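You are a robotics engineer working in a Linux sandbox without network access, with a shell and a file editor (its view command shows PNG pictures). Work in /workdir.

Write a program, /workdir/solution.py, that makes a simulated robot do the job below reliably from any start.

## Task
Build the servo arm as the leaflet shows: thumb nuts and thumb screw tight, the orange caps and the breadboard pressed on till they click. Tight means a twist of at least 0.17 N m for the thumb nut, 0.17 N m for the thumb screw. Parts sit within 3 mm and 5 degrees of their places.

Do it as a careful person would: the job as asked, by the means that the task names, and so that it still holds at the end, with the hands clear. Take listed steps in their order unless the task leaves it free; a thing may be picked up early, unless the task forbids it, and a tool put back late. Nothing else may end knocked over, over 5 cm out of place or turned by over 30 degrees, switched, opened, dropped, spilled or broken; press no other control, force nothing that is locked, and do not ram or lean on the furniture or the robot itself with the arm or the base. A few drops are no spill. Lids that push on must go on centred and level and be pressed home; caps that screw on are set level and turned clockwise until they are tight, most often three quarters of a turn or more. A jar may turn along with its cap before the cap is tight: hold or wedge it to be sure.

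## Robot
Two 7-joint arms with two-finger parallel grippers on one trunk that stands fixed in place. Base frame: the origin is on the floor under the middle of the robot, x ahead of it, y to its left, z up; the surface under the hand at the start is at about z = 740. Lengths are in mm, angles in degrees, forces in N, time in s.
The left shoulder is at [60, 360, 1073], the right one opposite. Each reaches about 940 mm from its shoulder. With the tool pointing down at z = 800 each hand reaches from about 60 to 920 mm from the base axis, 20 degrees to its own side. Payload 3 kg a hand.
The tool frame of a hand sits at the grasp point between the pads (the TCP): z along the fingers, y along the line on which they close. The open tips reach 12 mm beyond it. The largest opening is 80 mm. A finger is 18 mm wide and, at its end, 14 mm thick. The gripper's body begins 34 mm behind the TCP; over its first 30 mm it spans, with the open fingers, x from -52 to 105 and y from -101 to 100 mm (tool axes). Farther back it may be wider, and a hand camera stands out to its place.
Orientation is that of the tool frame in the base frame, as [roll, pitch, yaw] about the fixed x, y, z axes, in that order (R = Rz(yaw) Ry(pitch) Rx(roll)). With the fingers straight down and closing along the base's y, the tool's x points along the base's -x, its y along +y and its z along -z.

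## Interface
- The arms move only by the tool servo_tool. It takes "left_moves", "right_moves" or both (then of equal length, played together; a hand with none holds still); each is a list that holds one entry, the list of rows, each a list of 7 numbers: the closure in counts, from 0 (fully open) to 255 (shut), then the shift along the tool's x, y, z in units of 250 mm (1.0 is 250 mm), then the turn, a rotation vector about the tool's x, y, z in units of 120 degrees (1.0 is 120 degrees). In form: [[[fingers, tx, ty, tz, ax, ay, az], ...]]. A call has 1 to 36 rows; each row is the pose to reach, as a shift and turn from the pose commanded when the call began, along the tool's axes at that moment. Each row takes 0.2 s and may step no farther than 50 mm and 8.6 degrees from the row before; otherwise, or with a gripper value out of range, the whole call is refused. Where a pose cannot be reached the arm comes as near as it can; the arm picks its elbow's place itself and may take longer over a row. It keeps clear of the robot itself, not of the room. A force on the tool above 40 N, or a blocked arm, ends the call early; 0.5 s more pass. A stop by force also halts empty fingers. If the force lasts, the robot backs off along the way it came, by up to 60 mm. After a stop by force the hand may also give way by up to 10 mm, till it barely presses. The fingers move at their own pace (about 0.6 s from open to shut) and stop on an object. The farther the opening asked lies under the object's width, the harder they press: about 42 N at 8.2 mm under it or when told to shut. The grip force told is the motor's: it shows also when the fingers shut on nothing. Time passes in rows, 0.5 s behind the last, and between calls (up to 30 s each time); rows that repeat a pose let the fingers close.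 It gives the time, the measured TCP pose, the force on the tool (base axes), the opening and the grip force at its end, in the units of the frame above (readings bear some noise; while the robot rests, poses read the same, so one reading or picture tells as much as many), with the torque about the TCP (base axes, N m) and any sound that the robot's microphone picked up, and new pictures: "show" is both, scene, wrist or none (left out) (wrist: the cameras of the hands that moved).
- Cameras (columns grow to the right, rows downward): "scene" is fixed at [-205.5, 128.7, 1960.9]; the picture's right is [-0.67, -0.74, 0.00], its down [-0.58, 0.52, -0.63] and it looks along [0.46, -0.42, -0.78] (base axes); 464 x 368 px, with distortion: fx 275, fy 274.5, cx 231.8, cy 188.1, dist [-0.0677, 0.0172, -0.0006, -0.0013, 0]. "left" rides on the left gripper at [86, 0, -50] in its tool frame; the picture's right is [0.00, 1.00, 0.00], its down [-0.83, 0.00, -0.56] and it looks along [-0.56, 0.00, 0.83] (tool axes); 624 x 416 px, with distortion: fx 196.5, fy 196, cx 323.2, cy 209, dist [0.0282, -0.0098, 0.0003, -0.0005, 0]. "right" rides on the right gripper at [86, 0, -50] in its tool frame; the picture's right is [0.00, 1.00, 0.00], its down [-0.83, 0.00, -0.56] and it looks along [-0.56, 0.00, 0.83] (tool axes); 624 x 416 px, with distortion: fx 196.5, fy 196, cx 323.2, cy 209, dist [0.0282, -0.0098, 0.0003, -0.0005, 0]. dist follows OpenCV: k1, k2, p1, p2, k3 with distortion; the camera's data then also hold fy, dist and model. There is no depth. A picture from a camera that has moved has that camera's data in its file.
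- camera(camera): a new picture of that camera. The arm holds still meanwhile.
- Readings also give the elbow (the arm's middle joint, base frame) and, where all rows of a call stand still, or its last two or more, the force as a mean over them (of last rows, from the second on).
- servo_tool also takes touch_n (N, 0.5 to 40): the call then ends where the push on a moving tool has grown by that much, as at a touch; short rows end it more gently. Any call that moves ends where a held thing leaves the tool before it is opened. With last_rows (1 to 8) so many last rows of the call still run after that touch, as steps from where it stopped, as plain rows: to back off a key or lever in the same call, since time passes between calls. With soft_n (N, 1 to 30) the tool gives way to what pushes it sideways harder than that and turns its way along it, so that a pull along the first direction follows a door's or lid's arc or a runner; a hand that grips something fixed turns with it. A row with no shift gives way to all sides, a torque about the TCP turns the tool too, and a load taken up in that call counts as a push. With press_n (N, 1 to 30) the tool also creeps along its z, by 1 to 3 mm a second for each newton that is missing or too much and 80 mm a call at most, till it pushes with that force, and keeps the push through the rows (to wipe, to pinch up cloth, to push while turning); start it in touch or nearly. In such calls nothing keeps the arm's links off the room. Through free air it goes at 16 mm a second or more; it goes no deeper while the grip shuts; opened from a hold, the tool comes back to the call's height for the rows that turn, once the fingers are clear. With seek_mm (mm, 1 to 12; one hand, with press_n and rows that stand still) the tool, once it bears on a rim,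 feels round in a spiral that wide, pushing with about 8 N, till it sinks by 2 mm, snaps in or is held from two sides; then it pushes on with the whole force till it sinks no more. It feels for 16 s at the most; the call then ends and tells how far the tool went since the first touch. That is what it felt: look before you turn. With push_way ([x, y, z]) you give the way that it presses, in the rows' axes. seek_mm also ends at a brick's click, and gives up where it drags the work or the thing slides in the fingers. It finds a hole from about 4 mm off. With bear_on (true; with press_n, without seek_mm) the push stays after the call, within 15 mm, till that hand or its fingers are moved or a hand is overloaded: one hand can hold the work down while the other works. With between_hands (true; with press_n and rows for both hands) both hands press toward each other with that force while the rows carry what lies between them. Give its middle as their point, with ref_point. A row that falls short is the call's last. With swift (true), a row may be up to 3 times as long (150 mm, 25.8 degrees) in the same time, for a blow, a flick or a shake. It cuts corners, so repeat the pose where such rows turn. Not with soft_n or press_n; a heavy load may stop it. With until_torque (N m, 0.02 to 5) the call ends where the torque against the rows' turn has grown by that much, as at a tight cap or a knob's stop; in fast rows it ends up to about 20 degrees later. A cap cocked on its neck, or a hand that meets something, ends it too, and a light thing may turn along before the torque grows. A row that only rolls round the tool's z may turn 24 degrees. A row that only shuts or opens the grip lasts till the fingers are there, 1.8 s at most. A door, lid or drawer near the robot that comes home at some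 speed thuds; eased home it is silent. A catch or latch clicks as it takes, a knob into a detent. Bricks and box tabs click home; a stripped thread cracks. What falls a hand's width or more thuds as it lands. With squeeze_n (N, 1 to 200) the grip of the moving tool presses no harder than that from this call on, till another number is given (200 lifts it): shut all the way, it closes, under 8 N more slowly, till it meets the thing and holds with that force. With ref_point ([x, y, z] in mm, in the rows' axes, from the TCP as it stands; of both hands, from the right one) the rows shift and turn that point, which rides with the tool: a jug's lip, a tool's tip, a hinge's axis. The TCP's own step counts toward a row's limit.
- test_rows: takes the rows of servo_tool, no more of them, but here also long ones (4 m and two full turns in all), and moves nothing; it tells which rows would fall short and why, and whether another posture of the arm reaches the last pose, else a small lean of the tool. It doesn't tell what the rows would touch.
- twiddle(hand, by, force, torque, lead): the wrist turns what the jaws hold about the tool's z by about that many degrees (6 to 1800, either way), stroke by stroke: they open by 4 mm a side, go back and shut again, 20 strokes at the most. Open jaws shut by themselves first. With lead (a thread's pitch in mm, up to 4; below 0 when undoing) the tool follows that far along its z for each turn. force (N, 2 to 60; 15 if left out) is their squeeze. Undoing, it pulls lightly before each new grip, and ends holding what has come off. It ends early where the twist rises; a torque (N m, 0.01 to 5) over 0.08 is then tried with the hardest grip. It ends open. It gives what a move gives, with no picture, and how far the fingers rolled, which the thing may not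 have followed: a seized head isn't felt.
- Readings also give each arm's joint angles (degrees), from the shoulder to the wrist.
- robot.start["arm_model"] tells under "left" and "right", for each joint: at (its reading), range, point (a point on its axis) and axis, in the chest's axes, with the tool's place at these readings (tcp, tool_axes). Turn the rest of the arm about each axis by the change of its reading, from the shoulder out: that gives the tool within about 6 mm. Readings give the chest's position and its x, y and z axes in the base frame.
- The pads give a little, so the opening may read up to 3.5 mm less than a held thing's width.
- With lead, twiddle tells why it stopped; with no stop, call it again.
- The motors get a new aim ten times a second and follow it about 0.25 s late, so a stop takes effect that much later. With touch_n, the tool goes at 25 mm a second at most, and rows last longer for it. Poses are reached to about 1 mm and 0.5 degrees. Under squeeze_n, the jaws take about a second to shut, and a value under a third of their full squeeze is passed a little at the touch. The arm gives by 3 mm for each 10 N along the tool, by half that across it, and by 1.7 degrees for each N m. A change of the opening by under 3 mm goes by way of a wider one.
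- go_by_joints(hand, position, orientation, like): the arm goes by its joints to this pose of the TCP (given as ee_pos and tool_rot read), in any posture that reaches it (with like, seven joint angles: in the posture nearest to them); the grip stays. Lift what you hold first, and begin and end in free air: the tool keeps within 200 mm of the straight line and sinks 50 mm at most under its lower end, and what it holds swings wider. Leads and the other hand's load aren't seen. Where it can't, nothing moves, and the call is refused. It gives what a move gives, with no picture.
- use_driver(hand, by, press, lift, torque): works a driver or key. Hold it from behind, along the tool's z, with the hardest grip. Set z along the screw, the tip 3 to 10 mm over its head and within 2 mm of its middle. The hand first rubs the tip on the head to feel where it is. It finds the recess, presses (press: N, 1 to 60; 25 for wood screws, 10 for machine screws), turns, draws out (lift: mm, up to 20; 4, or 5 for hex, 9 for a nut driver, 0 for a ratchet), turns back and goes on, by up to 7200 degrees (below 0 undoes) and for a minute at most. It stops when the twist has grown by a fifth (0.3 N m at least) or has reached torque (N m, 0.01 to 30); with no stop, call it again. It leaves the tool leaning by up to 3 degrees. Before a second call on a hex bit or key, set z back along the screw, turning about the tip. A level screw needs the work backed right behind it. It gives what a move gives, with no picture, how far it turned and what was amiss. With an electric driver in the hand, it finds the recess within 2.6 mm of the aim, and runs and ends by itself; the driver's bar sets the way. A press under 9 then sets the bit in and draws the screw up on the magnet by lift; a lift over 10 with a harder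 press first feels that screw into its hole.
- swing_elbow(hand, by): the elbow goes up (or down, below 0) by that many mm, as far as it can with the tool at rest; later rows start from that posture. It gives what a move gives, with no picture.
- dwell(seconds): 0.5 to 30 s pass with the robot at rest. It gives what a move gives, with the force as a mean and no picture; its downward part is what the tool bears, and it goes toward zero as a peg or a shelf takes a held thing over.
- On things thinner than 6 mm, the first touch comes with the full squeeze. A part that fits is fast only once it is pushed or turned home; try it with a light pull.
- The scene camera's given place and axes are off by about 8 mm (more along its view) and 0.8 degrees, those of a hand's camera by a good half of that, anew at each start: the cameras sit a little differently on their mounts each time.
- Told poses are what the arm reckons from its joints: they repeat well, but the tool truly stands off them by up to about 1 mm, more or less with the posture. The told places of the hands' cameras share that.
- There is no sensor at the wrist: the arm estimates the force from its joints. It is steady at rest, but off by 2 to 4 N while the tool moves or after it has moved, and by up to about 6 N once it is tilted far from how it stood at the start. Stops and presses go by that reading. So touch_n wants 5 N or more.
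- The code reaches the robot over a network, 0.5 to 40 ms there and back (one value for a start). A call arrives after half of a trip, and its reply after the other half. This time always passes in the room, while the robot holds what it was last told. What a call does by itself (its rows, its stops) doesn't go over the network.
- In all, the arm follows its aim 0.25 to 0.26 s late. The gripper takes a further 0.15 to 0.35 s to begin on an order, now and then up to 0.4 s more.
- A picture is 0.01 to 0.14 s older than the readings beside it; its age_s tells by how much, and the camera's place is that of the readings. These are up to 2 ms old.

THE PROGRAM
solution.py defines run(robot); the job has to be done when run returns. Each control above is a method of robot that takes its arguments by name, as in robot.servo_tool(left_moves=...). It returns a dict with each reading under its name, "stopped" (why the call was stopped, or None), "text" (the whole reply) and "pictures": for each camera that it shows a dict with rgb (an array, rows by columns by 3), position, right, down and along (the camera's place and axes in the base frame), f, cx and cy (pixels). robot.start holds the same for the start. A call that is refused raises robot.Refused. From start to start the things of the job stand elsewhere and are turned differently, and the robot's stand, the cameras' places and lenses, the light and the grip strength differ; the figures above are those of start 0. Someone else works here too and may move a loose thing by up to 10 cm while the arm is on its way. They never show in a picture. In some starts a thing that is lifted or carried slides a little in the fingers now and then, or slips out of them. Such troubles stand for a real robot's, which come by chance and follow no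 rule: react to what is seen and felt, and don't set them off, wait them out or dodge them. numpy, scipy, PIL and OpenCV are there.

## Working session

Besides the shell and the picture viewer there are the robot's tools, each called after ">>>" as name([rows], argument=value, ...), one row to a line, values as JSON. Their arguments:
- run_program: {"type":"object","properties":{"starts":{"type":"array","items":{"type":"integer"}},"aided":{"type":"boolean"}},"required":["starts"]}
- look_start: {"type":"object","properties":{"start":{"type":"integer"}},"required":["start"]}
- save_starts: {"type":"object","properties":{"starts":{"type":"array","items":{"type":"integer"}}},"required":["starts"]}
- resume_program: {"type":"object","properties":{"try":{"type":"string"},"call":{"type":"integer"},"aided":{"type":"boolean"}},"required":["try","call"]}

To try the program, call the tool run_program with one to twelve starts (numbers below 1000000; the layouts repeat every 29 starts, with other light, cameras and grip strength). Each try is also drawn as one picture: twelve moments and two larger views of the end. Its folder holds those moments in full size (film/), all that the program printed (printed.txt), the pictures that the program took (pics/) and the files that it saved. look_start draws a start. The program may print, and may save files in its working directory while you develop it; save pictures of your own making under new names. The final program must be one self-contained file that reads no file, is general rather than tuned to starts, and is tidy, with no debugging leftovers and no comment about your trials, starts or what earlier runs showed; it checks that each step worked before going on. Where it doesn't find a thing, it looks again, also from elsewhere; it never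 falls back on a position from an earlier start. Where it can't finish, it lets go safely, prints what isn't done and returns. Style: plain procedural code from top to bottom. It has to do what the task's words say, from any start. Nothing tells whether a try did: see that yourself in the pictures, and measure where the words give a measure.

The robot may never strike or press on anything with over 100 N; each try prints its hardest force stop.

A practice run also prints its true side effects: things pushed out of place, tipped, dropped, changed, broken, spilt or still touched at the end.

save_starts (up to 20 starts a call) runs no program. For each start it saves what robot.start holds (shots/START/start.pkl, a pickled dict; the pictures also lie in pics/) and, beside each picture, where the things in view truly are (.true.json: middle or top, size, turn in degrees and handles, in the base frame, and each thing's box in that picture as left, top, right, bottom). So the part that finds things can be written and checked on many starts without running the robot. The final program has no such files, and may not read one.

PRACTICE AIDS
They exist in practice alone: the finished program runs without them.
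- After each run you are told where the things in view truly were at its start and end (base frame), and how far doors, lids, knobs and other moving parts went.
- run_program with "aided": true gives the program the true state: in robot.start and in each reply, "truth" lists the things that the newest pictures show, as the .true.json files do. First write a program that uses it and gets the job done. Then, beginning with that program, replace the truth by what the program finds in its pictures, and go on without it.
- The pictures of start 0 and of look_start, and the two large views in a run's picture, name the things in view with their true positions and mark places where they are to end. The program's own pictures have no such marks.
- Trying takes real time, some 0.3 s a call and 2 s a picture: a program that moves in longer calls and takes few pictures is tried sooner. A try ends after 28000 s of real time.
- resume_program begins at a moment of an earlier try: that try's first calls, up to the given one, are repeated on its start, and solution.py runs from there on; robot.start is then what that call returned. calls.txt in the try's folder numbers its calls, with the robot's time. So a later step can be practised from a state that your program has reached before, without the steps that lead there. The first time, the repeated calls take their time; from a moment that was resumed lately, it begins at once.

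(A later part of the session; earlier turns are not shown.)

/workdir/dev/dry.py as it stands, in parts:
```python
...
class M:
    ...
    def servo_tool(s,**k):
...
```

```bash
cd /workdir; sed -n 821,1220p solution.py
```

```text
    for lie in lies_of(kind):
        found += likely_places(kind, lie, struck, area, fields, first_pictures)
    for count in (400, 80):
        found.sort(key=lambda result: -result[0])
        found = [check_place(kind, place, pictures, parts, fallen=True) for _, place in found[:count]]
    best = []
    for merit, place in sorted(found, key=lambda result: -result[0]):
        if len(best) < 16 and not any(alike(kind, place, other) for _, other in best):
            best.append(climb(kind, merit, place, pictures))
    merit, place = max(best, key=lambda result: result[0], default=(0, None))
    if merit > 0.5:
        if upright(place, 4):
            place = pose(*middle_of(kind, place), yaw_of(place)) @ pose(*-middle_of(kind, pose()))
        parts.append(dict(kind=kind, pose=place, state='loose'))


def check_side_up(part, pictures):
    """Takes a flat part to lie upside down if the pictures bear that out better."""
    over = part['pose'] @ pose(z=CORNERS[part['kind']][:, 2].max(), roll=180)
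    merit, place = check_place(part['kind'], over, pictures, all_but(part), fallen=True)
    if merit > check_place(part['kind'], part['pose'], pictures, all_but(part), fallen=True)[0]:
        part['pose'] = place


def missing_kinds():
    wanted = ['base'] + [step['kind'] for step in STEPS]
    have = [part['kind'] for part in parts]
    return [kind for kind in SHAPES for _ in range(wanted.count(kind) - have.count(kind))]


def pad_sighting(pictures):
    """The open fingers' pads in the mean of one camera's pictures, which blurs all else."""
    image = np.mean([picture['image'] for picture in pictures], 0)
    starts, ends = np.vstack([PAD_EDGES, PAD_EDGES * (1, -1, 1)]).transpose(1, 0, 2)
    shares = np.linspace(0.15, 0.85, 30)[:, None, None]
    ways = (ends - starts) / norm(ends - starts, axis=1, keepdims=True)
    return dict(picture=dict(pictures[0], image=image, field=edge_field(image), place=np.eye(4)),
                points=(starts + shares * (ends - starts)).reshape(-1, 3), ways=np.tile(ways, (30, 1)),
                movers=[(pictures[0]['hand'], np.eye(4))])


def lift_all(by):
    mat['height'] += by
    for part in parts:
        if part['state'] != 'held':
            part['pose'] = raised(part['pose'], by)


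def calibrate(pictures, pads, windows):
    """Fits the cameras' mounts, the mat's height and the known parts to all the pictures at once."""
    slack = {'mat': (0, 0, 4, 0, 0, 0)}
    sightings = list(pads)
    for hand in HANDS:
        slack[hand], slack[hand, 'arm'] = (2, 2, 2, 0.6, 0.6, 0.6), (0.5, 0.5, 0.5, 0, 0, 0)
    for k, part in enumerate(parts):
        slack[k] = (2, 2, 0, 0, 0, 1)
        for n, picture in enumerate(pictures):
            hand, place = picture['hand'], picture['place']
            slack['picture', n] = (0.3, 0.3, 0.3, 0.03, 0.03, 0.03)
            movers = [(hand, place), (('picture', n), place), ((hand, 'arm'), np.eye(4)), ('mat', np.eye(4)),
                      (k, part['pose'])]
            sightings.append(sighting(picture, part['kind'], part['pose'], movers, all_but(part)))
    shifts = fit(sightings, slack, windows=windows)
    for hand in HANDS:
        mounts[hand] = inv(nudge(shifts[hand])) @ mounts[hand]
    for k, part in enumerate(parts):
        part['pose'] = part['pose'] @ nudge(shifts[k])
    lift_all(shifts['mat'][2])


def photograph_mat(rise=0, turn=0):
    """Pictures of the whole working area, taken by each hand over its half."""
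    pictures = []
    for hand in HANDS:
        take_over(hand)
        closure[hand] = 0
        for x, y, yaw in VIEWS:
            move(hand, pose(x, y * SIDE[hand], mat['height'] + 130 + rise, (yaw + turn) * SIDE[hand]))
            pictures.append(take_picture(hand))
    return pictures


def follow_base(pictures, area, fields):
    """Finds the base again, with all that is built on it, if it has gone from its place."""
    base = built['base']
    if check_place('base', base['pose'], pictures, all_but(base))[0] > 0.45:
        return
    assembly = [part for part in parts if part['state'] == 'built']
    parts[:] = [part for part in parts if part['state'] != 'built']
    shift = parts.pop()['pose'] @ inv(base['pose']) if find('base', pictures, area, fields, 0.35) else np.eye(4)
    for part in assembly:
        part['pose'] = shift @ part['pose']
    parts.extend(assembly)


def search_mat(kind):
    """Photographs the mat anew, checks the loose parts, and finds those that have gone from their places."""
    area = np.arange(520, 940, 1.5), np.arange(-420, 420, 1.5)
    pictures = []
    for rise, turn in ((0, 0), (25, 25), (-10, -25)):
        pictures += photograph_mat(rise, turn)
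        for part in [part for part in parts if part['state'] == 'loose']:
            merit, part['pose'] = check_place(part['kind'], part['pose'], pictures, all_but(part))
            if merit < 0.35:
                forget(part)
        fields = {}
        follow_base(pictures, area, fields)
        for missing in missing_kinds():
            if not find(missing, pictures, area, fields, least=0.62):
                near = [axis[abs(axis - at) < 150] for axis, at in zip(area, drops.get(missing, ()))]
                find_fallen(missing, pictures, near if near and rise >= 0 else area)
            elif missing == 'clamp':
                check_side_up(parts[-1], pictures)
        if loose(kind):
            return
    raise Trouble('cannot find the ' + kind)


def survey():
    """Calibrates the hand cameras and finds the kit."""
    mat.update(height=747, rests=np.array([[700, 0, 810]]))
    for hand in HANDS:
        mounts[hand] = inv(hand_pose(hand)) @ told_camera(machine.start['pictures'][hand])
    pictures = photograph_mat()
    pads = [pad_sighting([picture for picture in pictures if picture['hand'] == hand]) for hand in HANDS]
    for hand, seen in zip(HANDS, pads):
        rough = sweep([seen], hand, grid(span(12, 1), span(12, 1), span(15, 1), [0], [0], [0]))
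        mounts[hand] = inv(nudge(fit([seen], {hand: (3, 3, 3, 0, 0, 0)}, {hand: rough})[hand])) @ mounts[hand]
    fields = {}
    for kind in ('base', 'boom', 'clamp', 'mount', 'counterweight', 'counterweight'):
        find(kind, pictures, (np.arange(530, 940, 2), np.arange(-410, 410, 2)), fields, least=0.35)
    calibrate(pictures, pads, (7, 6, 5, 5, 4, 4))
    calibrate(pictures, pads, (4, 3, 3, 2.5, 2, 2))
    parts.clear()
    for rise, turn in ((25, 25), (-10, -25), (None, None)):
        fields = {}
        for kind in missing_kinds():
            find(kind, pictures, (np.arange(550, 920, 1.5), np.arange(-390, 390, 1.5)), fields)
        if not missing_kinds():
            break
        if rise is None:
            raise Trouble('cannot find the ' + ', '.join(missing_kinds()))
        pictures += photograph_mat(rise, turn)
    calibrate(pictures, pads, (2.5, 2, 1.5, 1.5))
    first_pictures[:] = pictures
    built['base'] = next(part for part in parts if part['kind'] == 'base')
    built['base']['state'] = 'built'
    propped = [part for part in parts if part['pose'][2, 3] > mat['height'] + 1]
    mat['homes'] = [(part['kind'], part['pose']) for part in propped]
    mat['rests'] = np.vstack([rest_points(part) for part in propped] + [np.empty((0, 3))])
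    mat['kit'] = cv2.convexHull(standing_points(parts)[:, :2].astype(np.float32))


def rest_points(part):
    """The top of the rests or the holder that a part came on."""
    outlines, top = {
        'mount': ([oblong(8, 48, -30), oblong(8, 48, 30)], 0),
        'clamp': ([oblong(8, 48, -30), oblong(8, 48, 30)], 0),
        'boom': ([oblong(8, 56, -45), oblong(8, 56, 55)], 0),
        'cover': ([oblong(36, 8, 0, -12), oblong(36, 8, 0, 12)], 0),
        'thumb screw': ([ring(8)], 16)}[part['kind']]
    return carry(part['pose'], top_points([prism(outline, top - 1, top) for outline in outlines]))


# ------------------------------------------------------------------ measuring from close by

def slack_of(part):
    """How far a part is likely to be from where it is thought to be."""
    turn = 1 if SYMMETRY.get(part['kind'], 360) else 0
    if part['state'] == 'held':
        return np.array([0.3, 0.3, 0.3, 1, 1, 0.5 * turn])
    if part['state'] == 'built' and part['kind'] != 'base':
        return np.array([0.3, 0.3, 0.1, 0, 0, SWINGS.get(part['kind'], [0.5 * turn])[-1]])
    return np.array([0.7, 0.7, 0, 0, 0, turn] if upright(part['pose']) else [0.7, 0.7, 0.7, 1.5, 1.5, turn])


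def wide_trials(part):
    """Shifts to try on a part that may have been moved, or have slid or swung."""
    kind = part['kind']
    if part['state'] == 'held':
        return grid([0], [0], span(6, 0.5) - 4, [0], span(20, 4) if SYMMETRY.get(kind, 360) else [0], [0])
    if part['state'] == 'built' and kind in SWINGS:
        return grid([0], [0], [0], [0], [0], SWINGS[kind][2] * span(6, 0.25))
    ways = [0] if 'host' in part else span(9, 1.5)
    turns = span(3, 0.5) if kind in ('base', 'boom') else span(9, 3) if SYMMETRY.get(kind, 360) else [0]
    return grid(ways, ways, [0], [0], [0], turns)


def movers_of(part, place):
    """A part moves by itself, and with what it is built on."""
    if part['state'] == 'held':
        return [(id(part), place)]
    if 'host' not in part:
        return [('mat', np.eye(4)), (id(part), part['pose'])]
    return movers_of(part['host'], place) + [(id(part), part['pose'] @ pose(*SWINGS.get(part['kind'], (0, 0))[:2]))]


def line_of_sight(picture, part):
    """A frame with x along the camera's view of a part, and how poorly the part's size tells its distance."""
    middle = middle_of(part['kind'], part['pose'])
    x, y, z = middle - camera_of(picture)[:3, 3]
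    frame = pose(*middle, *np.degrees([np.arctan2(y, x), np.arctan2(-z, np.hypot(x, y))]))
    return frame, (0.15 * norm([x, y, z]) / norm(EDGES[part['kind']][:, :2].std(0)), 0, 0, 0, 0, 0)


def best_shifts(views, slack, doubted):
    """Fits the views as they stand, and then tries whether the mat or the doubted movers have gone a wider way."""
    doubted = doubted | {'mat': grid(span(4, 0.5), span(4, 0.5), [0], [0], [0], [0])}
    start, shifts = {}, fit(views, slack)
    while True:
        options = []
        for key in doubted.keys() - start.keys():
            own = [seen for seen in views if key in dict(seen['movers'])]
            wide = slack | {key: np.maximum(slack[key], abs(doubted[key]).max(0) / 2)}
            guess = start | {key: sweep(own, key, doubted[key], start)}
            other = fit(views, wide, guess)
            if support(own, other) > support(own, shifts) + (0.01 if key == 'mat' else 0.06):
                options.append((support(views, other), guess, wide, other))
        merit, *best = max(options, key=lambda option: option[0], default=[0])
        if merit <= support(views, shifts):
            return shifts
        start, slack, shifts = best


def look(hand, *subjects):
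    """Takes a picture and measures anew the parts that it shows. The subjects may be some way off.

    Each part gets a 'seen' value: the share of its edges that the picture bears out, or None if it is out of sight.
    """
    picture = take_picture(hand)
    place = picture['place']
    if held_by(hand):
        held_by(hand)['pose'] = place @ held_by(hand)['grip']
    views, slack = [], {'mat': (1, 1, 0.5, 0, 0, 0)}
    for part in parts:
        frame, slack['size', id(part)] = line_of_sight(picture, part)
        slack[id(part)] = slack_of(part)
        movers = [(('size', id(part)), frame)] + movers_of(part, place)
        views.append(sighting(picture, part['kind'], part['pose'], movers, all_but(part), 230))
    shifts = best_shifts(views, slack, {id(part): wide_trials(part) for part in subjects})
    for part, seen in zip(parts, views):
        part['seen'] = support([seen], shifts) if len(seen['points']) > 25 else None
        if part['kind'] != 'base' and (part['seen'] or 0) < 0.4:
            shifts[id(part)] = np.zeros(6)
    for part, seen in zip(parts, views):
        part['pose'] = motion(seen['movers'][1:], shifts) @ part['pose']
        if part['state'] == 'held':
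            part['grip'] = inv(place) @ part['pose']
    mat['height'] += shifts['mat'][2]
    return picture


# ------------------------------------------------------------------ choosing grasps

def clearance(place, opening, points):
    """The room between points and a hand that comes down to a pose with its fingers this far apart."""
    x, y, z = carry(inv(place), points).T
    thickness = np.clip(14 + 0.75 * (z - 3), 14, 27)
    finger = np.maximum.reduce([abs(x) - 9.5, opening / 2 - abs(y), abs(y) - opening / 2 - thickness,
                                2 + 2.5 * (-TIP - z)])
    body = np.maximum.reduce([abs(x) - 32, abs(y) - 103, 34 - z])
    camera = np.maximum.reduce([x - 56, -118 - x, abs(y) - 22, 37 - z])
    return min(finger.min(), body.min(), camera.min())


def strain(hand, place, opening, points):
    """How awkward a pose is for a hand: nothing if it is easy, infinite if it is no good."""
    spare, turn = reach_to_spare(hand, place), abs(wrist_turn(hand, place))
    far_side = carry(place, np.array([(-118, 0, 40), (0, 110, 40), (0, -110, 40)]))[:, 0].max()
    if spare < 2 or turn > 156 or far_side > mat['kit'][..., 0].max() + 75 or dip(place) > 0.2:
        return np.inf
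    way_up = [0] if upright(place, 12) else range(0, 90, 12)
    room = min(clearance(raised(place, up), opening, points) for up in way_up)
    if room < 1:
        return np.inf
    return max(0, 20 - spare) ** 2 / 40 + max(0, 7 - room) ** 2 / 3 + (turn / 110) ** 2


def misses_near(place):
    return sum(norm(as_vector(inv(miss) @ place)) < 12 for miss in misses)


def grasps(part, points, rough=False):
    """The ways to take hold of a part as it lies, the easiest first. Rough ones only do for setting it down."""
    kind, place = part['kind'], part['pose']
    usual = GRASPS[kind]
    holds = [(usual[0] + shift, *usual[1:]) for shift in span(16 * (kind in ('mount', 'clamp')), 8)]
    holds += SPARE_GRASPS[kind] if rough else []
    leans = span(50 if rough else 0 if kind in (*THREAD, *PRESSED) else 10, 5)
    first = -yaw_of(place) if upright(place) else np.degrees(np.arctan2(place[2, 1], place[2, 0]))
    options = []
    for (x, y, tip, turn, width), lean in itertools.product(holds, leans):
        opening = width + (5.5 if 'finger' in kind else 8)
        for angle in first + np.arange(0, 360, 15) if turn is None else (turn, turn + 180):
            touch = place @ pose(x, y, tip + 3.5, angle)
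            taking = touch @ pose(pitch=lean - pitch_of(touch)) @ pose(z=TIP - 3.5 + 0.15 * min(abs(lean), 10))
            taking = raised(taking, min(dip(taking), 4))
            if abs(touch[2, 1]) > 0.42 or (rough and clearance(taking, opening, carry(place, TOPS[kind])) < 0.5):
                continue
            cost = abs(lean) / 3 + abs(x - usual[0]) / 8 + 2 * (tip != usual[2]) + 20 * abs(touch[2, 1])
            cost += 10 * misses_near(taking)
            options += [dict(cost=cost + strain(hand, taking, opening, points), hand=hand, grip=inv(taking) @ place,
                             width=width, opening=opening) for hand in HANDS]
    return sorted((option for option in options if option['cost'] < np.inf), key=lambda option: option['cost'])


def tipped(kind, lie, end):
    """Where to let go of a tilted part, so that it falls over its lowest corner into the place of the pose `end`."""
    corner = CORNERS[kind][carry(lie, CORNERS[kind])[:, 2].argmin()]
    landing = corner * (1, 1, 0) * np.sign(lie[2, 2])
    return pose(*carry(end, landing) - carry(lie, corner)) @ lie


def easiest(part, options, goal, points):
    """The grasp that best takes a part to a goal, or as nearly upright as a hand can lean. None if there is none."""
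    period = SYMMETRY.get(part['kind'], 360)
    spins = np.arange(0, 360, period) if period else np.arange(0, 360, 15) + yaw_of(part['pose']) - yaw_of(goal)
    ends, known, best, least = [goal @ pose(yaw=spin) for spin in spins], {}, None, np.inf
    for option, end in itertools.product(options, ends):
        if option['cost'] >= least:
            break
        hand, grip = option['hand'], option['grip']
        giving = end @ inv(grip)
        tilt = pitch_of(giving) - np.clip(pitch_of(giving), -50, 50)
        if tilt:
            giving = tipped(part['kind'], giving @ pose(pitch=-tilt) @ grip, end) @ inv(grip)
        turn = wrist_turn(hand, giving) - wrist_turn(hand, part['pose'] @ inv(grip))
        cost = option['cost'] + abs(turn) / 150 + dip(giving) / 3 + abs(tilt)
        if cost < least:
            key = hand, option['opening'], (np.round(giving, 2) + 0).tobytes()
            if key not in known:
                known[key] = strain(hand, raised(giving, dip(giving)), option['opening'], points)
            if cost + known[key] < least:
                least = cost + known[key]
                best = dict(option, cost=least, goal=giving @ grip)
    return best


def best_carry(part, goal, coming=()):
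    """The easiest way for one hand to take an upright part straight to a goal, once the coming parts are on."""
    points = standing_points(all_but(part) + list(coming))
    return easiest(part, grasps(part, points), goal, points) if upright(part['pose'], 4) else None


def best_stroke(hand, part, goal):
    """The longest clockwise turn that a hand can give a part at its goal: the hand's first yaw, and how far."""
    points = standing_points(all_but(part))
    spot = carry(goal, np.array([0, 0, GRASPS[part['kind']][2] + TIP]))
    yaws = np.arange(360, -360, -5)
    free = [strain(hand, pose(*spot, yaw), part['opening'] + 3, points) < np.inf for yaw in yaws] + [False]
    strokes = [(yaw, 5 * (free.index(False, k) - k - 1)) for k, yaw in enumerate(yaws)]
    first, length = max(strokes, key=lambda stroke: stroke[1])
    return first - max(0, length - 240) / 2, min(length, 240)


def seat(step, host):
    """Where the leaflet wants a step's part. The boom goes along the base, whatever play its horn has."""
    place = host['pose']
    if step['kind'] == 'boom':
        place = pose(*place[:3, 3], yaw_of(built['base']['pose']))
    return place @ pose(*step['place'])


def outlook(steps):
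    """The parts of these steps as they will stand, each on the one before."""
    hosts, coming = dict(built), []
    for step in steps:
        hosts[step['kind']] = dict(kind=step['kind'], pose=seat(step, hosts[step['host']]), state='built')
        coming.append(hosts[step['kind']])
    return coming


def free_spots(part, points):
    """Places on the mat with room round them for a part, the nearest first, and last the rests that it came on."""
    x, y, width, height = cv2.boundingRect(mat['kit'])
    spots = [spot for spot in grid(np.arange(x, x + width, 15), np.arange(y, y + height, 15))
             if cv2.pointPolygonTest(mat['kit'], tuple(spot), True) > 12]
    nearby = KDTree(points[:, :2])
    turns = [0] if upright(part['pose']) or SYMMETRY.get(part['kind'], 360) < 180 else [0, 90, 180, 270]
    for spot, turn in itertools.product(sorted(spots, key=lambda spot: norm(spot - part['pose'][:2, 3])), turns):
        place = pose(*spot, mat['height'], yaw_of(built['base']['pose']) + turn)
        if nearby.query(carry(place, TOPS[part['kind']])[:, :2])[0].min() > 22:
            yield place
    yield from (home for kind, home in mat['homes'] if kind == part['kind'])


def best_stopover(part, goal, coming=()):
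    """The easiest way to a free spot from which a part gets to its goal even once the coming parts are on."""
    points = standing_points(all_but(part))
    options = grasps(part, points, rough=True)
    lying, ways = part['pose'], []
    for place in free_spots(part, standing_points(all_but(part) + list(coming))) if options else ():
        part['pose'] = place
        onward = best_carry(part, goal, coming)
        part['pose'] = lying
        way = onward and easiest(part, options, place, points)
        on_its_tip = way and part['kind'] == 'thumb screw' and upright(way['goal'], 45) and place[2, 3] == mat['height']
        if way and not on_its_tip:
            ways.append(dict(way, cost=way['cost'] + onward['cost']))
            if ways[-1]['cost'] < 8 or len(ways) > 30:
```

```bash
cd /workdir; sed -n 1221,1604p solution.py
```

```text
                break
    return min(ways, key=lambda way: way['cost'], default=None)


def best_drag(part):
    """How to draw a part toward free room with the shut finger tips: the hand, its first pose and the shift."""
    kind, points = part['kind'], standing_points(all_but(part))
    own = carry(part['pose'], np.vstack([TOPS[kind], CORNERS[kind], EDGES[kind][:, :3]]))
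    middle, nearby = middle_of(kind, part['pose']), KDTree(points[:, :2])

    def crowding(shift):
        moved = own[::3] + shift
        near = nearby.query_ball_point(moved[:, :2], 7)
        return np.mean([(points[found, 2] > z + 1).any() for found, z in zip(near, moved[:, 2])])

    shifts = sorted((pose(yaw=heading)[:3, 0] * 36 for heading in range(0, 360, 20)),
                    key=lambda shift: sum(crowding(share * shift) for share in (0.15, 0.3, 0.6, 1, 1.5)))
    best, least = None, np.inf
    for x, y, yaw, lean in grid(span(16, 8), span(16, 8), range(0, 360, 30), span(40, 20)):
        tips = pose(middle[0] + x, middle[1] + y, 0, yaw)
        under = (abs(carry(inv(tips), own)[:, :2]) < (3 if lean else 7, 12)).all(1)
        if not under.any():
            continue
        first = raised(tips, own[under, 2].max()) @ pose(pitch=lean) @ pose(9 * -np.sign(lean), 0, TIP)
        doubt = np.hypot(x, y) / 3 + abs(lean) / 5 + 10 * misses_near(first)
        for (rank, shift), hand in itertools.product(enumerate(shifts[:5]), HANDS):
            if doubt + 3 * rank < least:
                cost = doubt + 3 * rank + max(strain(hand, pose(*k * shift) @ first, 0, points) for k in (0, 0.5, 1))
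                if cost < least:
                    best, least = (hand, first, shift), cost
    return best

# ------------------------------------------------------------------ taking and giving

def shut(hand):
    closure[hand] = 255
    servo(hand, [hand_pose(hand)] * 4)


def pick(part, way):
    """Looks at a part from just above it and takes hold of it."""
    hand, grip = way['hand'], way['grip']
    take_over(hand)
    closure[hand] = 0
    travel(hand, raised(part['pose'] @ inv(grip), 50))
    look(hand, part)
    if (part['seen'] or 0) < 0.45:
        phantoms.append(dict(part))
        return False
    target = part['pose'] @ inv(grip)
    closure[hand] = counts(way['opening'])
    move(hand, target @ pose(z=28), step=8, rest=2)
    if move(hand, target @ pose(z=3), step=5, touch_n=10):
        settle(hand, target, 0.4)
        shut(hand)
        if -5 < reading[hand + '_gripper_width'] - way['width'] < 2:
            part.update(state='held', hand=hand, grip=inv(hand_pose(hand)) @ part['pose'], origin=part['pose'],
                        width=way['width'], opening=way['opening'])
            part['grip'][1, 3] = grip[1, 3]
            return True
    misses.append(target)
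    set_fingers(hand, way['opening'])
    move(hand, hand_pose(hand) @ pose(z=50), step=15)
    return False


def let_go(part, state):
    """Opens the hand that holds a part and lifts it clear."""
    hand = part['hand']
    part.update(state=state, pose=hand_pose(hand) @ part['grip'])
    set_fingers(hand, part['opening'])
    move(hand, hand_pose(hand) @ pose(z=40), step=8)


def set_down(part, goal):
    hand = part['hand']
    travel(hand, raised(goal @ inv(part['grip']), 22 + dip(goal @ inv(part['grip']))))
    look(hand, part)
    giving = raised(goal @ inv(part['grip']), -0.5)
    if part['kind'] == 'thumb screw' and upright(goal):
        settle(hand, raised(giving, 18))
        gets_past(part, goal, 16, 14.3)
        giving = raised(hand_pose(hand), -0.5 - height_over(part, goal))
    move(hand, raised(giving, dip(giving)), step=3, rest=1, touch_n=8)
    let_go(part, 'loose')
    part['pose'] = goal
    drops[part['kind']] = goal[:2, 3]
    look(hand, part)


def drag_out(part):
    """Draws a part that no grasp reaches out of its corner, with the shut finger tips pressed lightly on it."""
    way = best_drag(part)
    if not way:
        raise Trouble('cannot get at the ' + part['kind'])
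    hand, first, shift = way
    misses.append(first)
    take_over(hand)
    closure[hand] = 255
    travel(hand, raised(first, 20))
    move(hand, raised(first, -4), step=3, touch_n=6)
    servo(hand, [pose(*share * shift) @ hand_pose(hand) for share in np.linspace(0, 1, 15)],
          press_n=6, push_way=(-hand_pose(hand) @ FLIP)[2, :3].tolist())
    move(hand, raised(hand_pose(hand), 40), step=8)
    drops[part['kind']] = hand_pose(hand)[:2, 3]
    forget(part)
    search_mat(part['kind'])


def bring_base_near():
    """Slides the bare base toward the robot, as far as there is room, so that both hands reach its middle."""
    base = built['base']
    for _ in range(3):
        x, y, _ = carry(inv(base['pose']), standing_points(all_but(base))).T
        room = (-y - 52)[(abs(x) < 170) & (y < 0)].min(initial=99)
        by = min(base['pose'][0, 3] - 766, room - 3, 30)
        if by < 2.5:
            return
        goal = base['pose'] @ pose(np.clip(base['pose'][1, 3] + 20, -12, 12), -by)
        way = best_carry(base, goal)
        if not way:
            return
        if pick(base, way):
            settle(way['hand'], goal @ inv(base['grip']), 0.5)
            let_go(base, 'built')
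            base['pose'] = goal
            look(way['hand'], base)
        if (base['seen'] or 0) < 0.45:
            search_mat(STEPS[0]['kind'])


def make_room(first):
    """Sets aside the loose parts that the hands could hardly get at once the steps from `first` on are under way."""
    for last in range(first + 1, len(STEPS)):
        *coming, final = outlook(STEPS[first:last + 1])
        for part in loose(final['kind']):
            direct = best_carry(part, final['pose'], coming)
            way = (not direct or direct['cost'] > 12) and best_stopover(part, final['pose'], coming)
            if way and pick(part, way):
                set_down(part, way['goal'])


# ------------------------------------------------------------------ fitting

def twist(part, by, rate, **options):
    """Turns the hand on a nut or screw clockwise along its thread, once the fingers have shut or opened."""
    start = hand_pose(part['hand'])
    turns = np.linspace(0, by, int(np.ceil(abs(by) / rate)) + 1)
    servo(part['hand'], [start @ pose(z=-PITCH[part['kind']] * turn / 360, yaw=-turn) for turn in turns], **options)


def thread_catches(part, sweep):
    """Gives a nut or screw its first turn and tries it with a light pull; if it gives, turns it back."""
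    hand = part['hand']
    twist(part, sweep, 16)
    low = hand_pose(hand)[2, 3]
    move(hand, raised(hand_pose(hand), 5), step=2.6, rest=1)
    if hand_pose(hand)[2, 3] < low + 3.4:
        return True
    twist(part, -sweep, 16)
    return False


def twist_rises(part, by, rate, torque):
    """Turns a nut or screw with a fresh grip, and goes back open. Tells whether the twist grew by `torque`."""
    hand = part['hand']
    start = yaw_of(hand_pose(hand))
    closure[hand] = 255
    twist(part, by, rate, until_torque=torque)
    rose = 'torque' in (reading['stopped'] or '')
    closure[hand] = counts(part['opening'])
    twist(part, wrap(yaw_of(hand_pose(hand)) - start + 130) - 130, 24)
    return rose


def tighten(part, place, sweep):
    """Runs a caught nut or screw down and on, till the fingers slip over it at their hardest grip."""
    kind, hand = part['kind'], part['hand']
    closure[hand] = counts(part['opening'])
    twist(part, -sweep, 24)
    settle(hand, place)
    needed = 360 * THREAD[kind] / PITCH[kind] + 90
    for turned in np.arange(sweep, 2 * needed, sweep):
        twist_rises(part, sweep, 24, 0.45)
        if turned > needed and twist_rises(part, 40, 4, 0.12):
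            return
    let_go(part, 'built')
    raise Trouble('the ' + kind + ' does not get tight')


def clicked():
    return [sound for sound in sounds if sound in ('snap', 'click', 'pop')][-1:] in (['snap'], ['click'])


def height_over(part, goal):
    return (hand_pose(part['hand']) @ part['grip'] - goal)[2, 3]


def sink_to(part, goal, level, **options):
    hand = part['hand']
    move(hand, raised(hand_pose(hand), level - height_over(part, goal)), **options)


def gets_past(part, goal, edge, below):
    """Eases a part past an edge at some height. While it bears on that, it tries beside, and then feels round."""
    hand = part['hand']
    for x, y in PECKS:
        if x or y:
            beside = goal @ pose(x, y, edge + 2) @ inv(part['grip'])
            servo(hand, [raised(goal, edge - 2) @ inv(part['grip']), beside, beside])
        sink_to(part, goal, edge - 3, step=1.7, rest=1)
        if height_over(part, goal) < below:
            return True
    servo(hand, [hand_pose(hand)] * 2, press_n=8, seek_mm=3)
    return height_over(part, goal) < below


def slides_down(part, goal, edge):
    """Lowers a part from its mouth at `edge` to its place, to its thread or to where it has to be pressed."""
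    kind = part['kind']
    floor = THREAD.get(kind, 0)
    for _ in range(3):
        if not gets_past(part, goal, edge, max(edge - 1.7, floor + 1.5)):
            return False
        if kind in PRESSED:
            return True
        sink_to(part, goal, floor - (1.8 if floor else 0.6), step=5, rest=1, touch_n=8)
        edge = height_over(part, goal)
        if edge < floor + 1.5:
            return True
    return False


def snaps_on(part, goal):
    for push in (8, 13, 18, 24):
        sink_to(part, goal, -3 - push / 1.6, step=1.5, touch_n=push)
        if clicked():
            return True
    return False


def insert(part, step, spin):
    """Lines a held part up over its place and slides, presses or screws it on."""
    kind, hand, host, slide = part['kind'], part['hand'], built[step['host']], step['slide']
    if kind in THREAD:
        yaw, sweep = best_stroke(hand, part, seat(step, host))
        spin = yaw + yaw_of(part['grip']) - yaw_of(seat(step, host))

    def aim(height):
        return seat(step, host) @ pose(z=height, yaw=spin) @ inv(part['grip'])

    travel(hand, aim(slide + 30))
    look(hand, built['base'], host, part)
    if (built['base']['seen'] or 1) < 0.25:
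        return False
    sounds.clear()
    for _ in range(3):
        move(hand, aim(slide + 8), step=8)
        look(hand, built['base'], host, part)
        settle(hand, aim(slide + 2))
        goal = aim(0) @ part['grip']
        if slides_down(part, goal, slide):
            if kind in THREAD and thread_catches(part, sweep):
                tighten(part, pose(*goal[:3, 3] + (0, 0, GRASPS[kind][2] + TIP + 0.5), yaw), sweep)
                return True
            if kind not in THREAD and (kind not in PRESSED or snaps_on(part, goal)):
                return True
        sink_to(part, goal, slide + 6, step=8)
    return False


def seen_in_place(part):
    """Looks whether a part that was let go is where it should be; in doubt, once more from another side."""
    hand = part['hand']
    for shift in (None, pose(-12, 0, 12, 20)):
        if shift is not None:
            move(hand, hand_pose(hand) @ shift)
        look(hand, built['base'], part['host'], part)
        if (part['seen'] or 0) > 0.25:
            return True
    return False


def try_step(step):
    """Brings a step one carry nearer to its end, and tells whether it is done."""
    kind, host = step['kind'], built[step['host']]
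    if not loose(kind):
        search_mat(kind)
    options = [(best_carry(part, seat(step, host)), part) for part in loose(kind)]
    direct, part = min(options, key=lambda option: option[0]['cost'] if option[0] else np.inf)
    way = direct or best_stopover(part, seat(step, host))
    if not way:
        drag_out(part)
        return False
    if not pick(part, way):
        print('The', kind, 'was not to be had where it lay.')
        forget(part)
        search_mat(kind)
        return False
    if not direct:
        set_down(part, way['goal'])
        if not upright(way['goal']):
            forget(part)
            search_mat(kind)
        return False
    if not insert(part, step, yaw_of(way['goal']) - yaw_of(seat(step, host))):
        print('The', kind, 'would not go on.')
        set_down(part, part['origin'])
        search_mat(kind)
        return False
    let_go(part, 'built')
    part.update(host=host, pose=seat(step, host))
    if not seen_in_place(part):
        print('The', kind, 'is not in its place.')
        forget(part)
        return False
    built[kind] = part
    return True


def carry_out(step):
    for _ in range(12):
        try:
            if step['kind'] == 'boom':
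                make_room(STEPS.index(step))
            if try_step(step):
                return
        except Dropped as mishap:
            print(mishap)
            search_mat(step['kind'])
    raise Trouble('cannot get the ' + step['kind'] + ' to its place')


def pinch(hand, place, width):
    """Closes the fingers to a width at a pose, which centres what lies between them."""
    closure[hand] = counts(width + 30)
    move(hand, raised(place, 35), step=10, rest=1)
    if move(hand, raised(place, 2), step=5, touch_n=10):
        settle(hand, place, 0.25)
        for opening in (width + 10, width + 4, width, width + 12):
            set_fingers(hand, opening)
    move(hand, raised(hand_pose(hand), 35), step=10)


def true_up():
    """Pinches the boom into line with the base, and the claw shut, where they have swung."""
    base, boom, claw = built['base'], built['boom'], (built['right claw finger'], built['left claw finger'])
    _, hand, turn = min((strain(hand, boom['pose'] @ pose(10, 0, 10, turn), 60, standing_points(parts)), hand, turn)
                        for hand in HANDS for turn in (0, 180))
    take_over(hand)
    for _ in range(6):
        closure[hand] = 0
        travel(hand, boom['pose'] @ pose(90, 0, 75, turn))
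        look(hand, base, boom, *claw)
        line = inv(base['pose']) @ boom['pose']
        if abs(carry(line, np.array([88, 0, 0]))[1]) > 1.6:
            pinch(hand, base['pose'] @ pose(line[0, 3] + 10, 0, line[2, 3] + TIP - 2, turn), 40)
        elif max(abs(wrap(yaw_of(finger['pose']) - yaw_of(boom['pose']))) for finger in claw) > 2:
            pinch(hand, boom['pose'] @ pose(127, 0, 10 + TIP, turn), 17.5)
        else:
            return
    raise Trouble('cannot line up the boom and the claw')


def run(robot):
    global machine, reading
    machine, reading = robot, robot.start
    pending = list(STEPS)
    try:
        survey()
        bring_base_near()
        while pending:
            carry_out(pending[0])
            pending.pop(0)
        true_up()
        print('The servo arm is built.')
    except (Trouble, robot.Refused) as trouble:
        print('Stopped:', trouble)
        print('Not fitted:', ', '.join(step['kind'] for step in pending) or 'nothing')
    for hand in HANDS:
        if held_by(hand):
            with contextlib.suppress(Dropped):
                set_down(held_by(hand), held_by(hand)['origin'])
        park(hand)
```

```bash
cd /workdir; head -3 runs/035_start201/calls.txt; ls dev; ls runs/035_start201/pics | grep png | tr '\n' ' ' | cut -c1-1500; echo; cat runs/035_start201/pics/738_right.json | cut -c1-900; grep -n -i "torque\|twist" dev/hs.py dev/log.txt 2>/dev/null | head -20
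```

```text
1 1.5 s servo_tool
2 2.5 s servo_tool
3 4.0 s servo_tool
__pycache__
ba.py
cal.py
ckpt
core.py
crops.py
droptest.py
dry.py
dv.py
fake.py
g6.py
geo.py
gfit.pkl
gfit.py
gmodels.py
go.sh
hs.py
ins.py
mess.py
messfind.py
messview.py
mk.sh
mv.py
nuts.py
ov.py
plantest.py
pull.py
refall.py
refind.py
regress.py
relook.py
sm.py
solution_032.py
solution_035.py
src
src_029
src_031
src_032
src_033
src_034
src_035
tr.py
v6.py
000_left.png 000_right.png 000_scene.png 004_left.png 007_left.png 009_left.png 012_left.png 014_left.png 017_left.png 022_right.png 024_right.png 027_right.png 029_right.png 032_right.png 034_right.png 037_right.png 049_right.png 055_left.png 064_left.png 066_left.png 074_left.png 078_left.png 091_left.png 093_left.png 100_left.png 104_left.png 112_left.png 114_left.png 121_left.png 126_left.png 135_left.png 137_left.png 144_left.png 148_left.png 158_left.png 162_left.png 168_right.png 181_right.png 183_right.png 190_right.png 196_left.png 205_left.png 207_left.png 218_left.png 221_left.png 233_left.png 235_left.png 241_left.png 247_right.png 254_right.png 256_right.png 268_right.png 274_left.png 282_left.png 284_left.png 322_left.png 327_right.png 336_right.png 338_right.png 396_right.png 399_right.png 410_right.png 412_right.png 419_right.png 422_right.png 430_right.png 434_right.png 438_right.png 446_right.png 448_right.png 458_right.png 462_right.png 471_right.png 473_right.png 511_right.png 514_right.png 522_right.png 524_right.png 531_right.png 534_right.png 545_right.png 547_right.png 557_right.png 560_right.png 572_right.png 574_right.png 584_right.png 587_right.png 595_right.png 597_right.png 608_right.png 611_right.png 618_right.png 620_right.png 628_right.png 631_right.png 638_right.png 641_right.png 648_right.png 653_left.png 655_left.png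 657_left.png 659_left.png 661_left.png 663_left.png 665_left.png 669_right.png 671_right.png 673_right.png 676_right.png 678_r

{"position": [769.4, -254.5, 936.5], "right": [-1.0, -0.0013, -0.0018], "down": [-0.0022, 0.8253, 0.5646], "along": [0.0008, 0.5646, -0.8253], "f": 196.5, "cx": 323.2, "cy": 209.0, "fy": 196.0, "dist": [0.0282, -0.0098, 0.0003, -0.0005, 0], "model": "radial", "age_s": 0.034}
dev/hs.py:26:    if 'show' not in o: log(f"  {NCALL[0]} {sys._getframe(2).f_code.co_name[:9]:9s} {hand[0]} n{len(places)} {f1(places[-1][:3,3])} y{yaw_of(places[-1]):.0f} e{f1(e)} {norm(a):.1f} F{f1(r[hand+'_ft_force'])} Tz{r[hand+'_torque'][2]:.2f} w{r[hand+'_gripper_width']}/{r[hand+'_finger_force']} t{r['time']:.0f} {time.time()-t0:.1f}s",o or '')
dev/hs.py:82:    r=C.reading; log(tag,NCALL[0],f2(as_vector(inv(aim(0))@hand_pose(hand))),'F',r[hand+'_ft_force'],'T',r[hand+'_torque'],'w',r[hand+'_gripper_width'],r[hand+'_finger_force'],'t',r['time'],f'real {time.time()-T0[0]:.0f}')
```

```bash
cd /workdir; ls runs | sed 's/_start.*//' | uniq -c | tr '\n' ' '; echo; grep -l -i "torque\|twist" runs/*/printed.txt | head -30; ls runs/032_start101 runs/034_start* | head -30
```

```text
      1 002       1 004       1 005       1 006       1 007       1 008       8 009       1 010       1 011       1 012       1 013       1 014       1 015       1 016       1 017       1 018       1 019       1 020       1 021       1 022       4 023       1 024       4 025       8 026       1 027       1 028       8 029       3 030       6 031      10 032       8 033       6 034      10 035 
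runs/004_start0/printed.txt
runs/005_start0/printed.txt
runs/007_start0/printed.txt
runs/032_start101:
calls.txt
film
film.png
pics
printed.txt
solution.py

runs/034_start10:
calls.txt
film
film.png
log.txt
ov
pics
printed.txt
solution.py

runs/034_start11:
calls.txt
film
film.png
log.txt
ov
pics
printed.txt
solution.py

runs/034_start6:
calls.txt
```

```bash
cd /workdir; python - <<'E'
import re,glob
for s in (201,):
    L=[l.split() for l in open(f'runs/035_start{s}/calls.txt')]
    t=[0]+[float(l[1]) for l in L]
    print(' '.join(f'{i}:{t[i]-t[i-1]:.1f}' for i in range(255,480)))
E
cat dev/nuts.py | head -40; grep -n "Tz" runs/034_start6/log.txt | grep -i "twist" | sed -n 1,45p | cut -c1-170
```

```text
255:0.9 256:3.7 257:1.1 258:3.6 259:1.0 260:3.1 261:4.0 262:3.1 263:3.5 264:2.9 265:3.5 266:3.2 267:3.3 268:3.1 269:3.5 270:4.1 271:3.2 272:3.6 273:3.2 274:3.1 275:3.3 276:4.2 277:3.3 278:2.4 279:1.9 280:1.5 281:1.3 282:1.1 283:1.7 284:0.7 285:2.1 286:2.5 287:3.1 288:1.5 289:0.7 290:1.8 291:1.5 292:0.9 293:0.7 294:1.8 295:1.6 296:2.2 297:0.7 298:1.6 299:0.8 300:1.5 301:1.5 302:0.9 303:2.3 304:1.1 305:2.6 306:0.9 307:0.7 308:0.7 309:0.7 310:0.7 311:2.1 312:2.4 313:2.1 314:2.7 315:2.2 316:2.8 317:1.9 318:2.3 319:2.5 320:2.3 321:2.6 322:2.7 323:2.1 324:2.7 325:1.9 326:2.1 327:2.1 328:2.3 329:2.1 330:2.4 331:2.3 332:2.5 333:2.1 334:2.3 335:2.1 336:2.5 337:2.2 338:2.1 339:2.1 340:2.3 341:2.5 342:3.1 343:2.6 344:2.7 345:2.1 346:1.7 347:2.9 348:2.3 349:1.4 350:1.3 351:1.1 352:1.8 353:0.7 354:3.5 355:0.9 356:0.7 357:1.9 358:1.5 359:1.0 360:0.7 361:0.7 362:0.7 363:0.7 364:1.7 365:1.5 366:2.2 367:0.7 368:2.3 369:0.7 370:1.8 371:1.5 372:1.0 373:1.5 374:1.5 375:0.7 376:3.3 377:0.8 378:0.7 379:1.8 380:1.7 381:1.0 382:1.7 383:1.5 384:0.9 385:1.1 386:0.7 387:2.8 388:1.5 389:1.7 390:0.7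 391:1.8 392:3.1 393:0.9 394:0.8 395:1.9 396:1.5 397:0.9 398:1.7 399:1.6 400:1.7 401:0.7 402:1.3 403:0.7 404:1.2 405:0.7 406:0.8 407:0.8 408:0.7 409:1.3 410:0.9 411:1.5 412:1.5 413:0.7 414:1.7 415:1.8 416:1.2 417:0.7 418:1.8 419:1.5 420:0.9 421:1.7 422:1.8 423:4.0 424:0.7 425:0.7 426:2.3 427:0.8 428:1.7 429:1.3 430:1.3 431:3.7 432:1.1 433:4.0 434:0.9 435:0.7 436:0.7 437:3.3 438:3.1 439:3.6 440:3.3 441:3.1 442:3.1 443:3.2 444:3.1 445:2.9 446:3.3 447:3.2 448:3.3 449:2.9 450:3.3 451:4.0 452:3.4 453:2.1 454:2.5 455:1.7 456:1.6 457:4.6 458:3.1 459:1.5 460:1.4 461:1.1 462:1.7 463:0.7 464:4.5 465:0.9 466:0.7 467:1.8 468:1.5 469:0.9 470:1.7 471:1.8 472:1.7 473:0.7 474:0.7 475:1.5 476:0.7 477:1.3 478:1.5 479:1.3
"""nuts.py RUN.. : per tightening, the strokes: rate/torque asked -> how far short it stopped, width"""
import sys,glob,re
for f in sorted(sum((glob.glob(f'/workdir/runs/{a}*/log.txt') for a in sys.argv[1:]),[])):
    o=[]
    for l in open(f):
        if 'thread_ca' in l and o: print('   ',' '.join(o)); o=[]
        m=re.search(r"twist_ris (\w) n(\d+) .*\] ([\d.]+) F.*Tz(\S+) w([\d.]+)/([\d.]+).*until_torque': ([\d.]+)",l)
        if m:
            if not o: o.append(f"{f.split('/')[-2][4:]} {m[1]} {m[6]}N")
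            short=float(m[3]); o.append(f"{m[5][1:]}"+(f"<{short:.0f}>" if short>1.5 else '')+('' if m[7]=='0.2' else 's'))
    print('   ',' '.join(o))
```

```bash
cd /workdir; cat > dev/probe.py <<'E'
import numpy as np
def run(robot):
    r = robot.start
    h = min(('left','right'), key=lambda k: r[k+'_ee_pos'][2])
    def show(tag, r):
        t = [(x.get('name') or x.get('thing'), x.get('middle'), x.get('turn') or x.get('turned')) for x in (r.get('truth') or []) if 'thumb' in str(x)]
        print(tag, 'pos', r[h+'_ee_pos'], 'yaw', r[h+'_tool_rot'][2], 'Tz', r[h+'_torque'][2], 'w', r[h+'_gripper_width'], r[h+'_finger_force'], t)
    show('start '+h, r)
    r = robot.servo_tool(**{h+'_moves': [[[255,0,0,0,0,0,0]]*7]}, show='both'); show('shut', r)
    print([x for x in r.get('truth', []) if 'thumb' in str(x)][:1])
    for k in range(8):
        r = robot.servo_tool(**{h+'_moves': [[[255,0,0,0,0,0,3/120]]*3]}, **({'show':'both'} if k%4==3 else {})); show(k, r)
    r = robot.servo_tool(**{h+'_moves': [[[140,0,0,0,0,0,0]]*4]}); show('open', r)
E
cp dev/probe.py solution.py
```

```text
(no output)
```

>>> resume_program(try="035_start201", call=280, aided=true)

```text
start 201: the program ran to its end; ended at 475 s after 10 calls; force stops 0; side effects: none; picture: runs/036_start201/film.png
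truly, at the start (base frame, mm): fibreboard arm base middle [790.0, -25.0, 778.0], turned -90.0 degrees; counterweight middle [762.0, 201.0, 759.0], turned -90.0 degrees; spacer sleeve middle [620.0, 197.0, 761.0], turned -90.0 degrees; counterweight middle [848.0, 205.0, 759.0], turned -90.0 degrees; spacer sleeve middle [688.0, 250.0, 761.0], turned -90.0 degrees; black servo mount middle [690.0, 60.0, 759.0], turned -90.0 degrees; pan servo middle [689.0, 175.0, 771.0], turned -98.0 degrees; silver servo clamp middle [690.0, -80.0, 761.0], turned -90.0 degrees; glide post middle [765.0, 267.0, 775.0], turned -90.0 degrees; servo horn middle [620.0, -183.0, 757.0], turned -70.0 degrees; arm boom middle [620.0, -44.0, 772.0], turned -90.0 degrees; claw servo middle [687.0, -185.0, 764.0], turned -80.0 degrees; left claw finger middle [828.0, -270.0, 756.0], turned -90.0 degrees; right claw finger middle [767.0, -270.0, 756.0], turned -90.0 degrees; claw cover middle [695.0, -303.0, 759.0], turned -90.0 degrees; thumb nut middle [618.0, 90.0, 756.0], turned -90.0 degrees
truly, at the end (base frame, mm): fibreboard arm base middle [768.0, -22.0, 778.0], turned -90.0 degrees; counterweight middle [769.0, 103.0, 768.0], turned -90.0 degrees; spacer sleeve middle [768.0, 40.0, 770.0], turned -108.0 degrees; counterweight middle [769.0, 104.0, 788.0], turned -105.0 degrees; spacer sleeve middle [767.0, -44.0, 770.0], turned -107.0 degrees; black servo mount middle [768.0, -1.0, 784.0], turned -90.0 degrees; pan servo middle [768.0, -1.0, 783.0], turned -90.0 degrees; silver servo clamp middle [768.0, -1.0, 791.0], turned -90.0 degrees; glide post middle [767.0, -134.0, 784.0], turned -120.0 degrees; servo horn middle [620.0, -183.0, 757.0], turned -70.0 degrees; arm boom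 middle [620.0, -44.0, 772.0], turned -90.0 degrees; claw servo middle [687.0, -185.0, 764.0], turned -80.0 degrees; left claw finger middle [828.0, -270.0, 756.0], turned -90.0 degrees; right claw finger middle [767.0, -270.0, 756.0], turned -90.0 degrees; claw cover middle [695.0, -303.0, 759.0], turned -90.0 degrees; thumb nut middle [768.0, 40.0, 801.0], turned 7.0 degrees
start left pos [768.3, 40.8, 812.3] yaw -127.6 Tz 0.07 w 23.8 35.9 [('thumb nut', None, None)]
shut pos [768.3, 40.8, 812.3] yaw -127.6 Tz 0.02 w 23.7 36.3 [('thumb nut', None, None)]
[{'name': 'thumb nut', 'centre': [768.0, 40.0, 801.0], 'size': [25.0, 25.0, 14.0], 'yaw': 15.0, 'tilt': 0, 'foot_top_z': [794.0, 808.0]}]
0 pos [768.3, 40.8, 812.3] yaw -130.3 Tz 0.21 w 23.7 35.5 [('thumb nut', None, None)]
1 pos [768.3, 40.8, 812.3] yaw -133.2 Tz 0.13 w 23.7 35.9 [('thumb nut', None, None)]
2 pos [768.3, 40.9, 812.3] yaw -136.1 Tz 0.15 w 23.8 36.3 [('thumb nut', None, None)]
3 pos [768.4, 40.9, 812.3] yaw -139.1 Tz 0.26 w 24.0 35.5 [('thumb nut', None, None)]
4 pos [768.4, 40.8, 812.3] yaw -142.2 Tz 0.18 w 24.0 35.7 [('thumb nut', None, None)]
5 pos [768.2, 40.7, 812.3] yaw -145.3 Tz 0.15 w 24.0 35.8 [('thumb nut', None, None)]
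6 pos [768.1, 40.6, 812.2] yaw -148.5 Tz 0.2 w 23.8 36.2 [('thumb nut', None, None)]
7 pos [768.1, 40.6, 812.2] yaw -151.5 Tz 0.05 w 23.7 36.2 [('thumb nut', None, None)]
open pos [768.1, 40.6, 812.3] yaw -151.5 Tz -0.06 w 35.7 0.0 [('thumb nut', None, None)]
```

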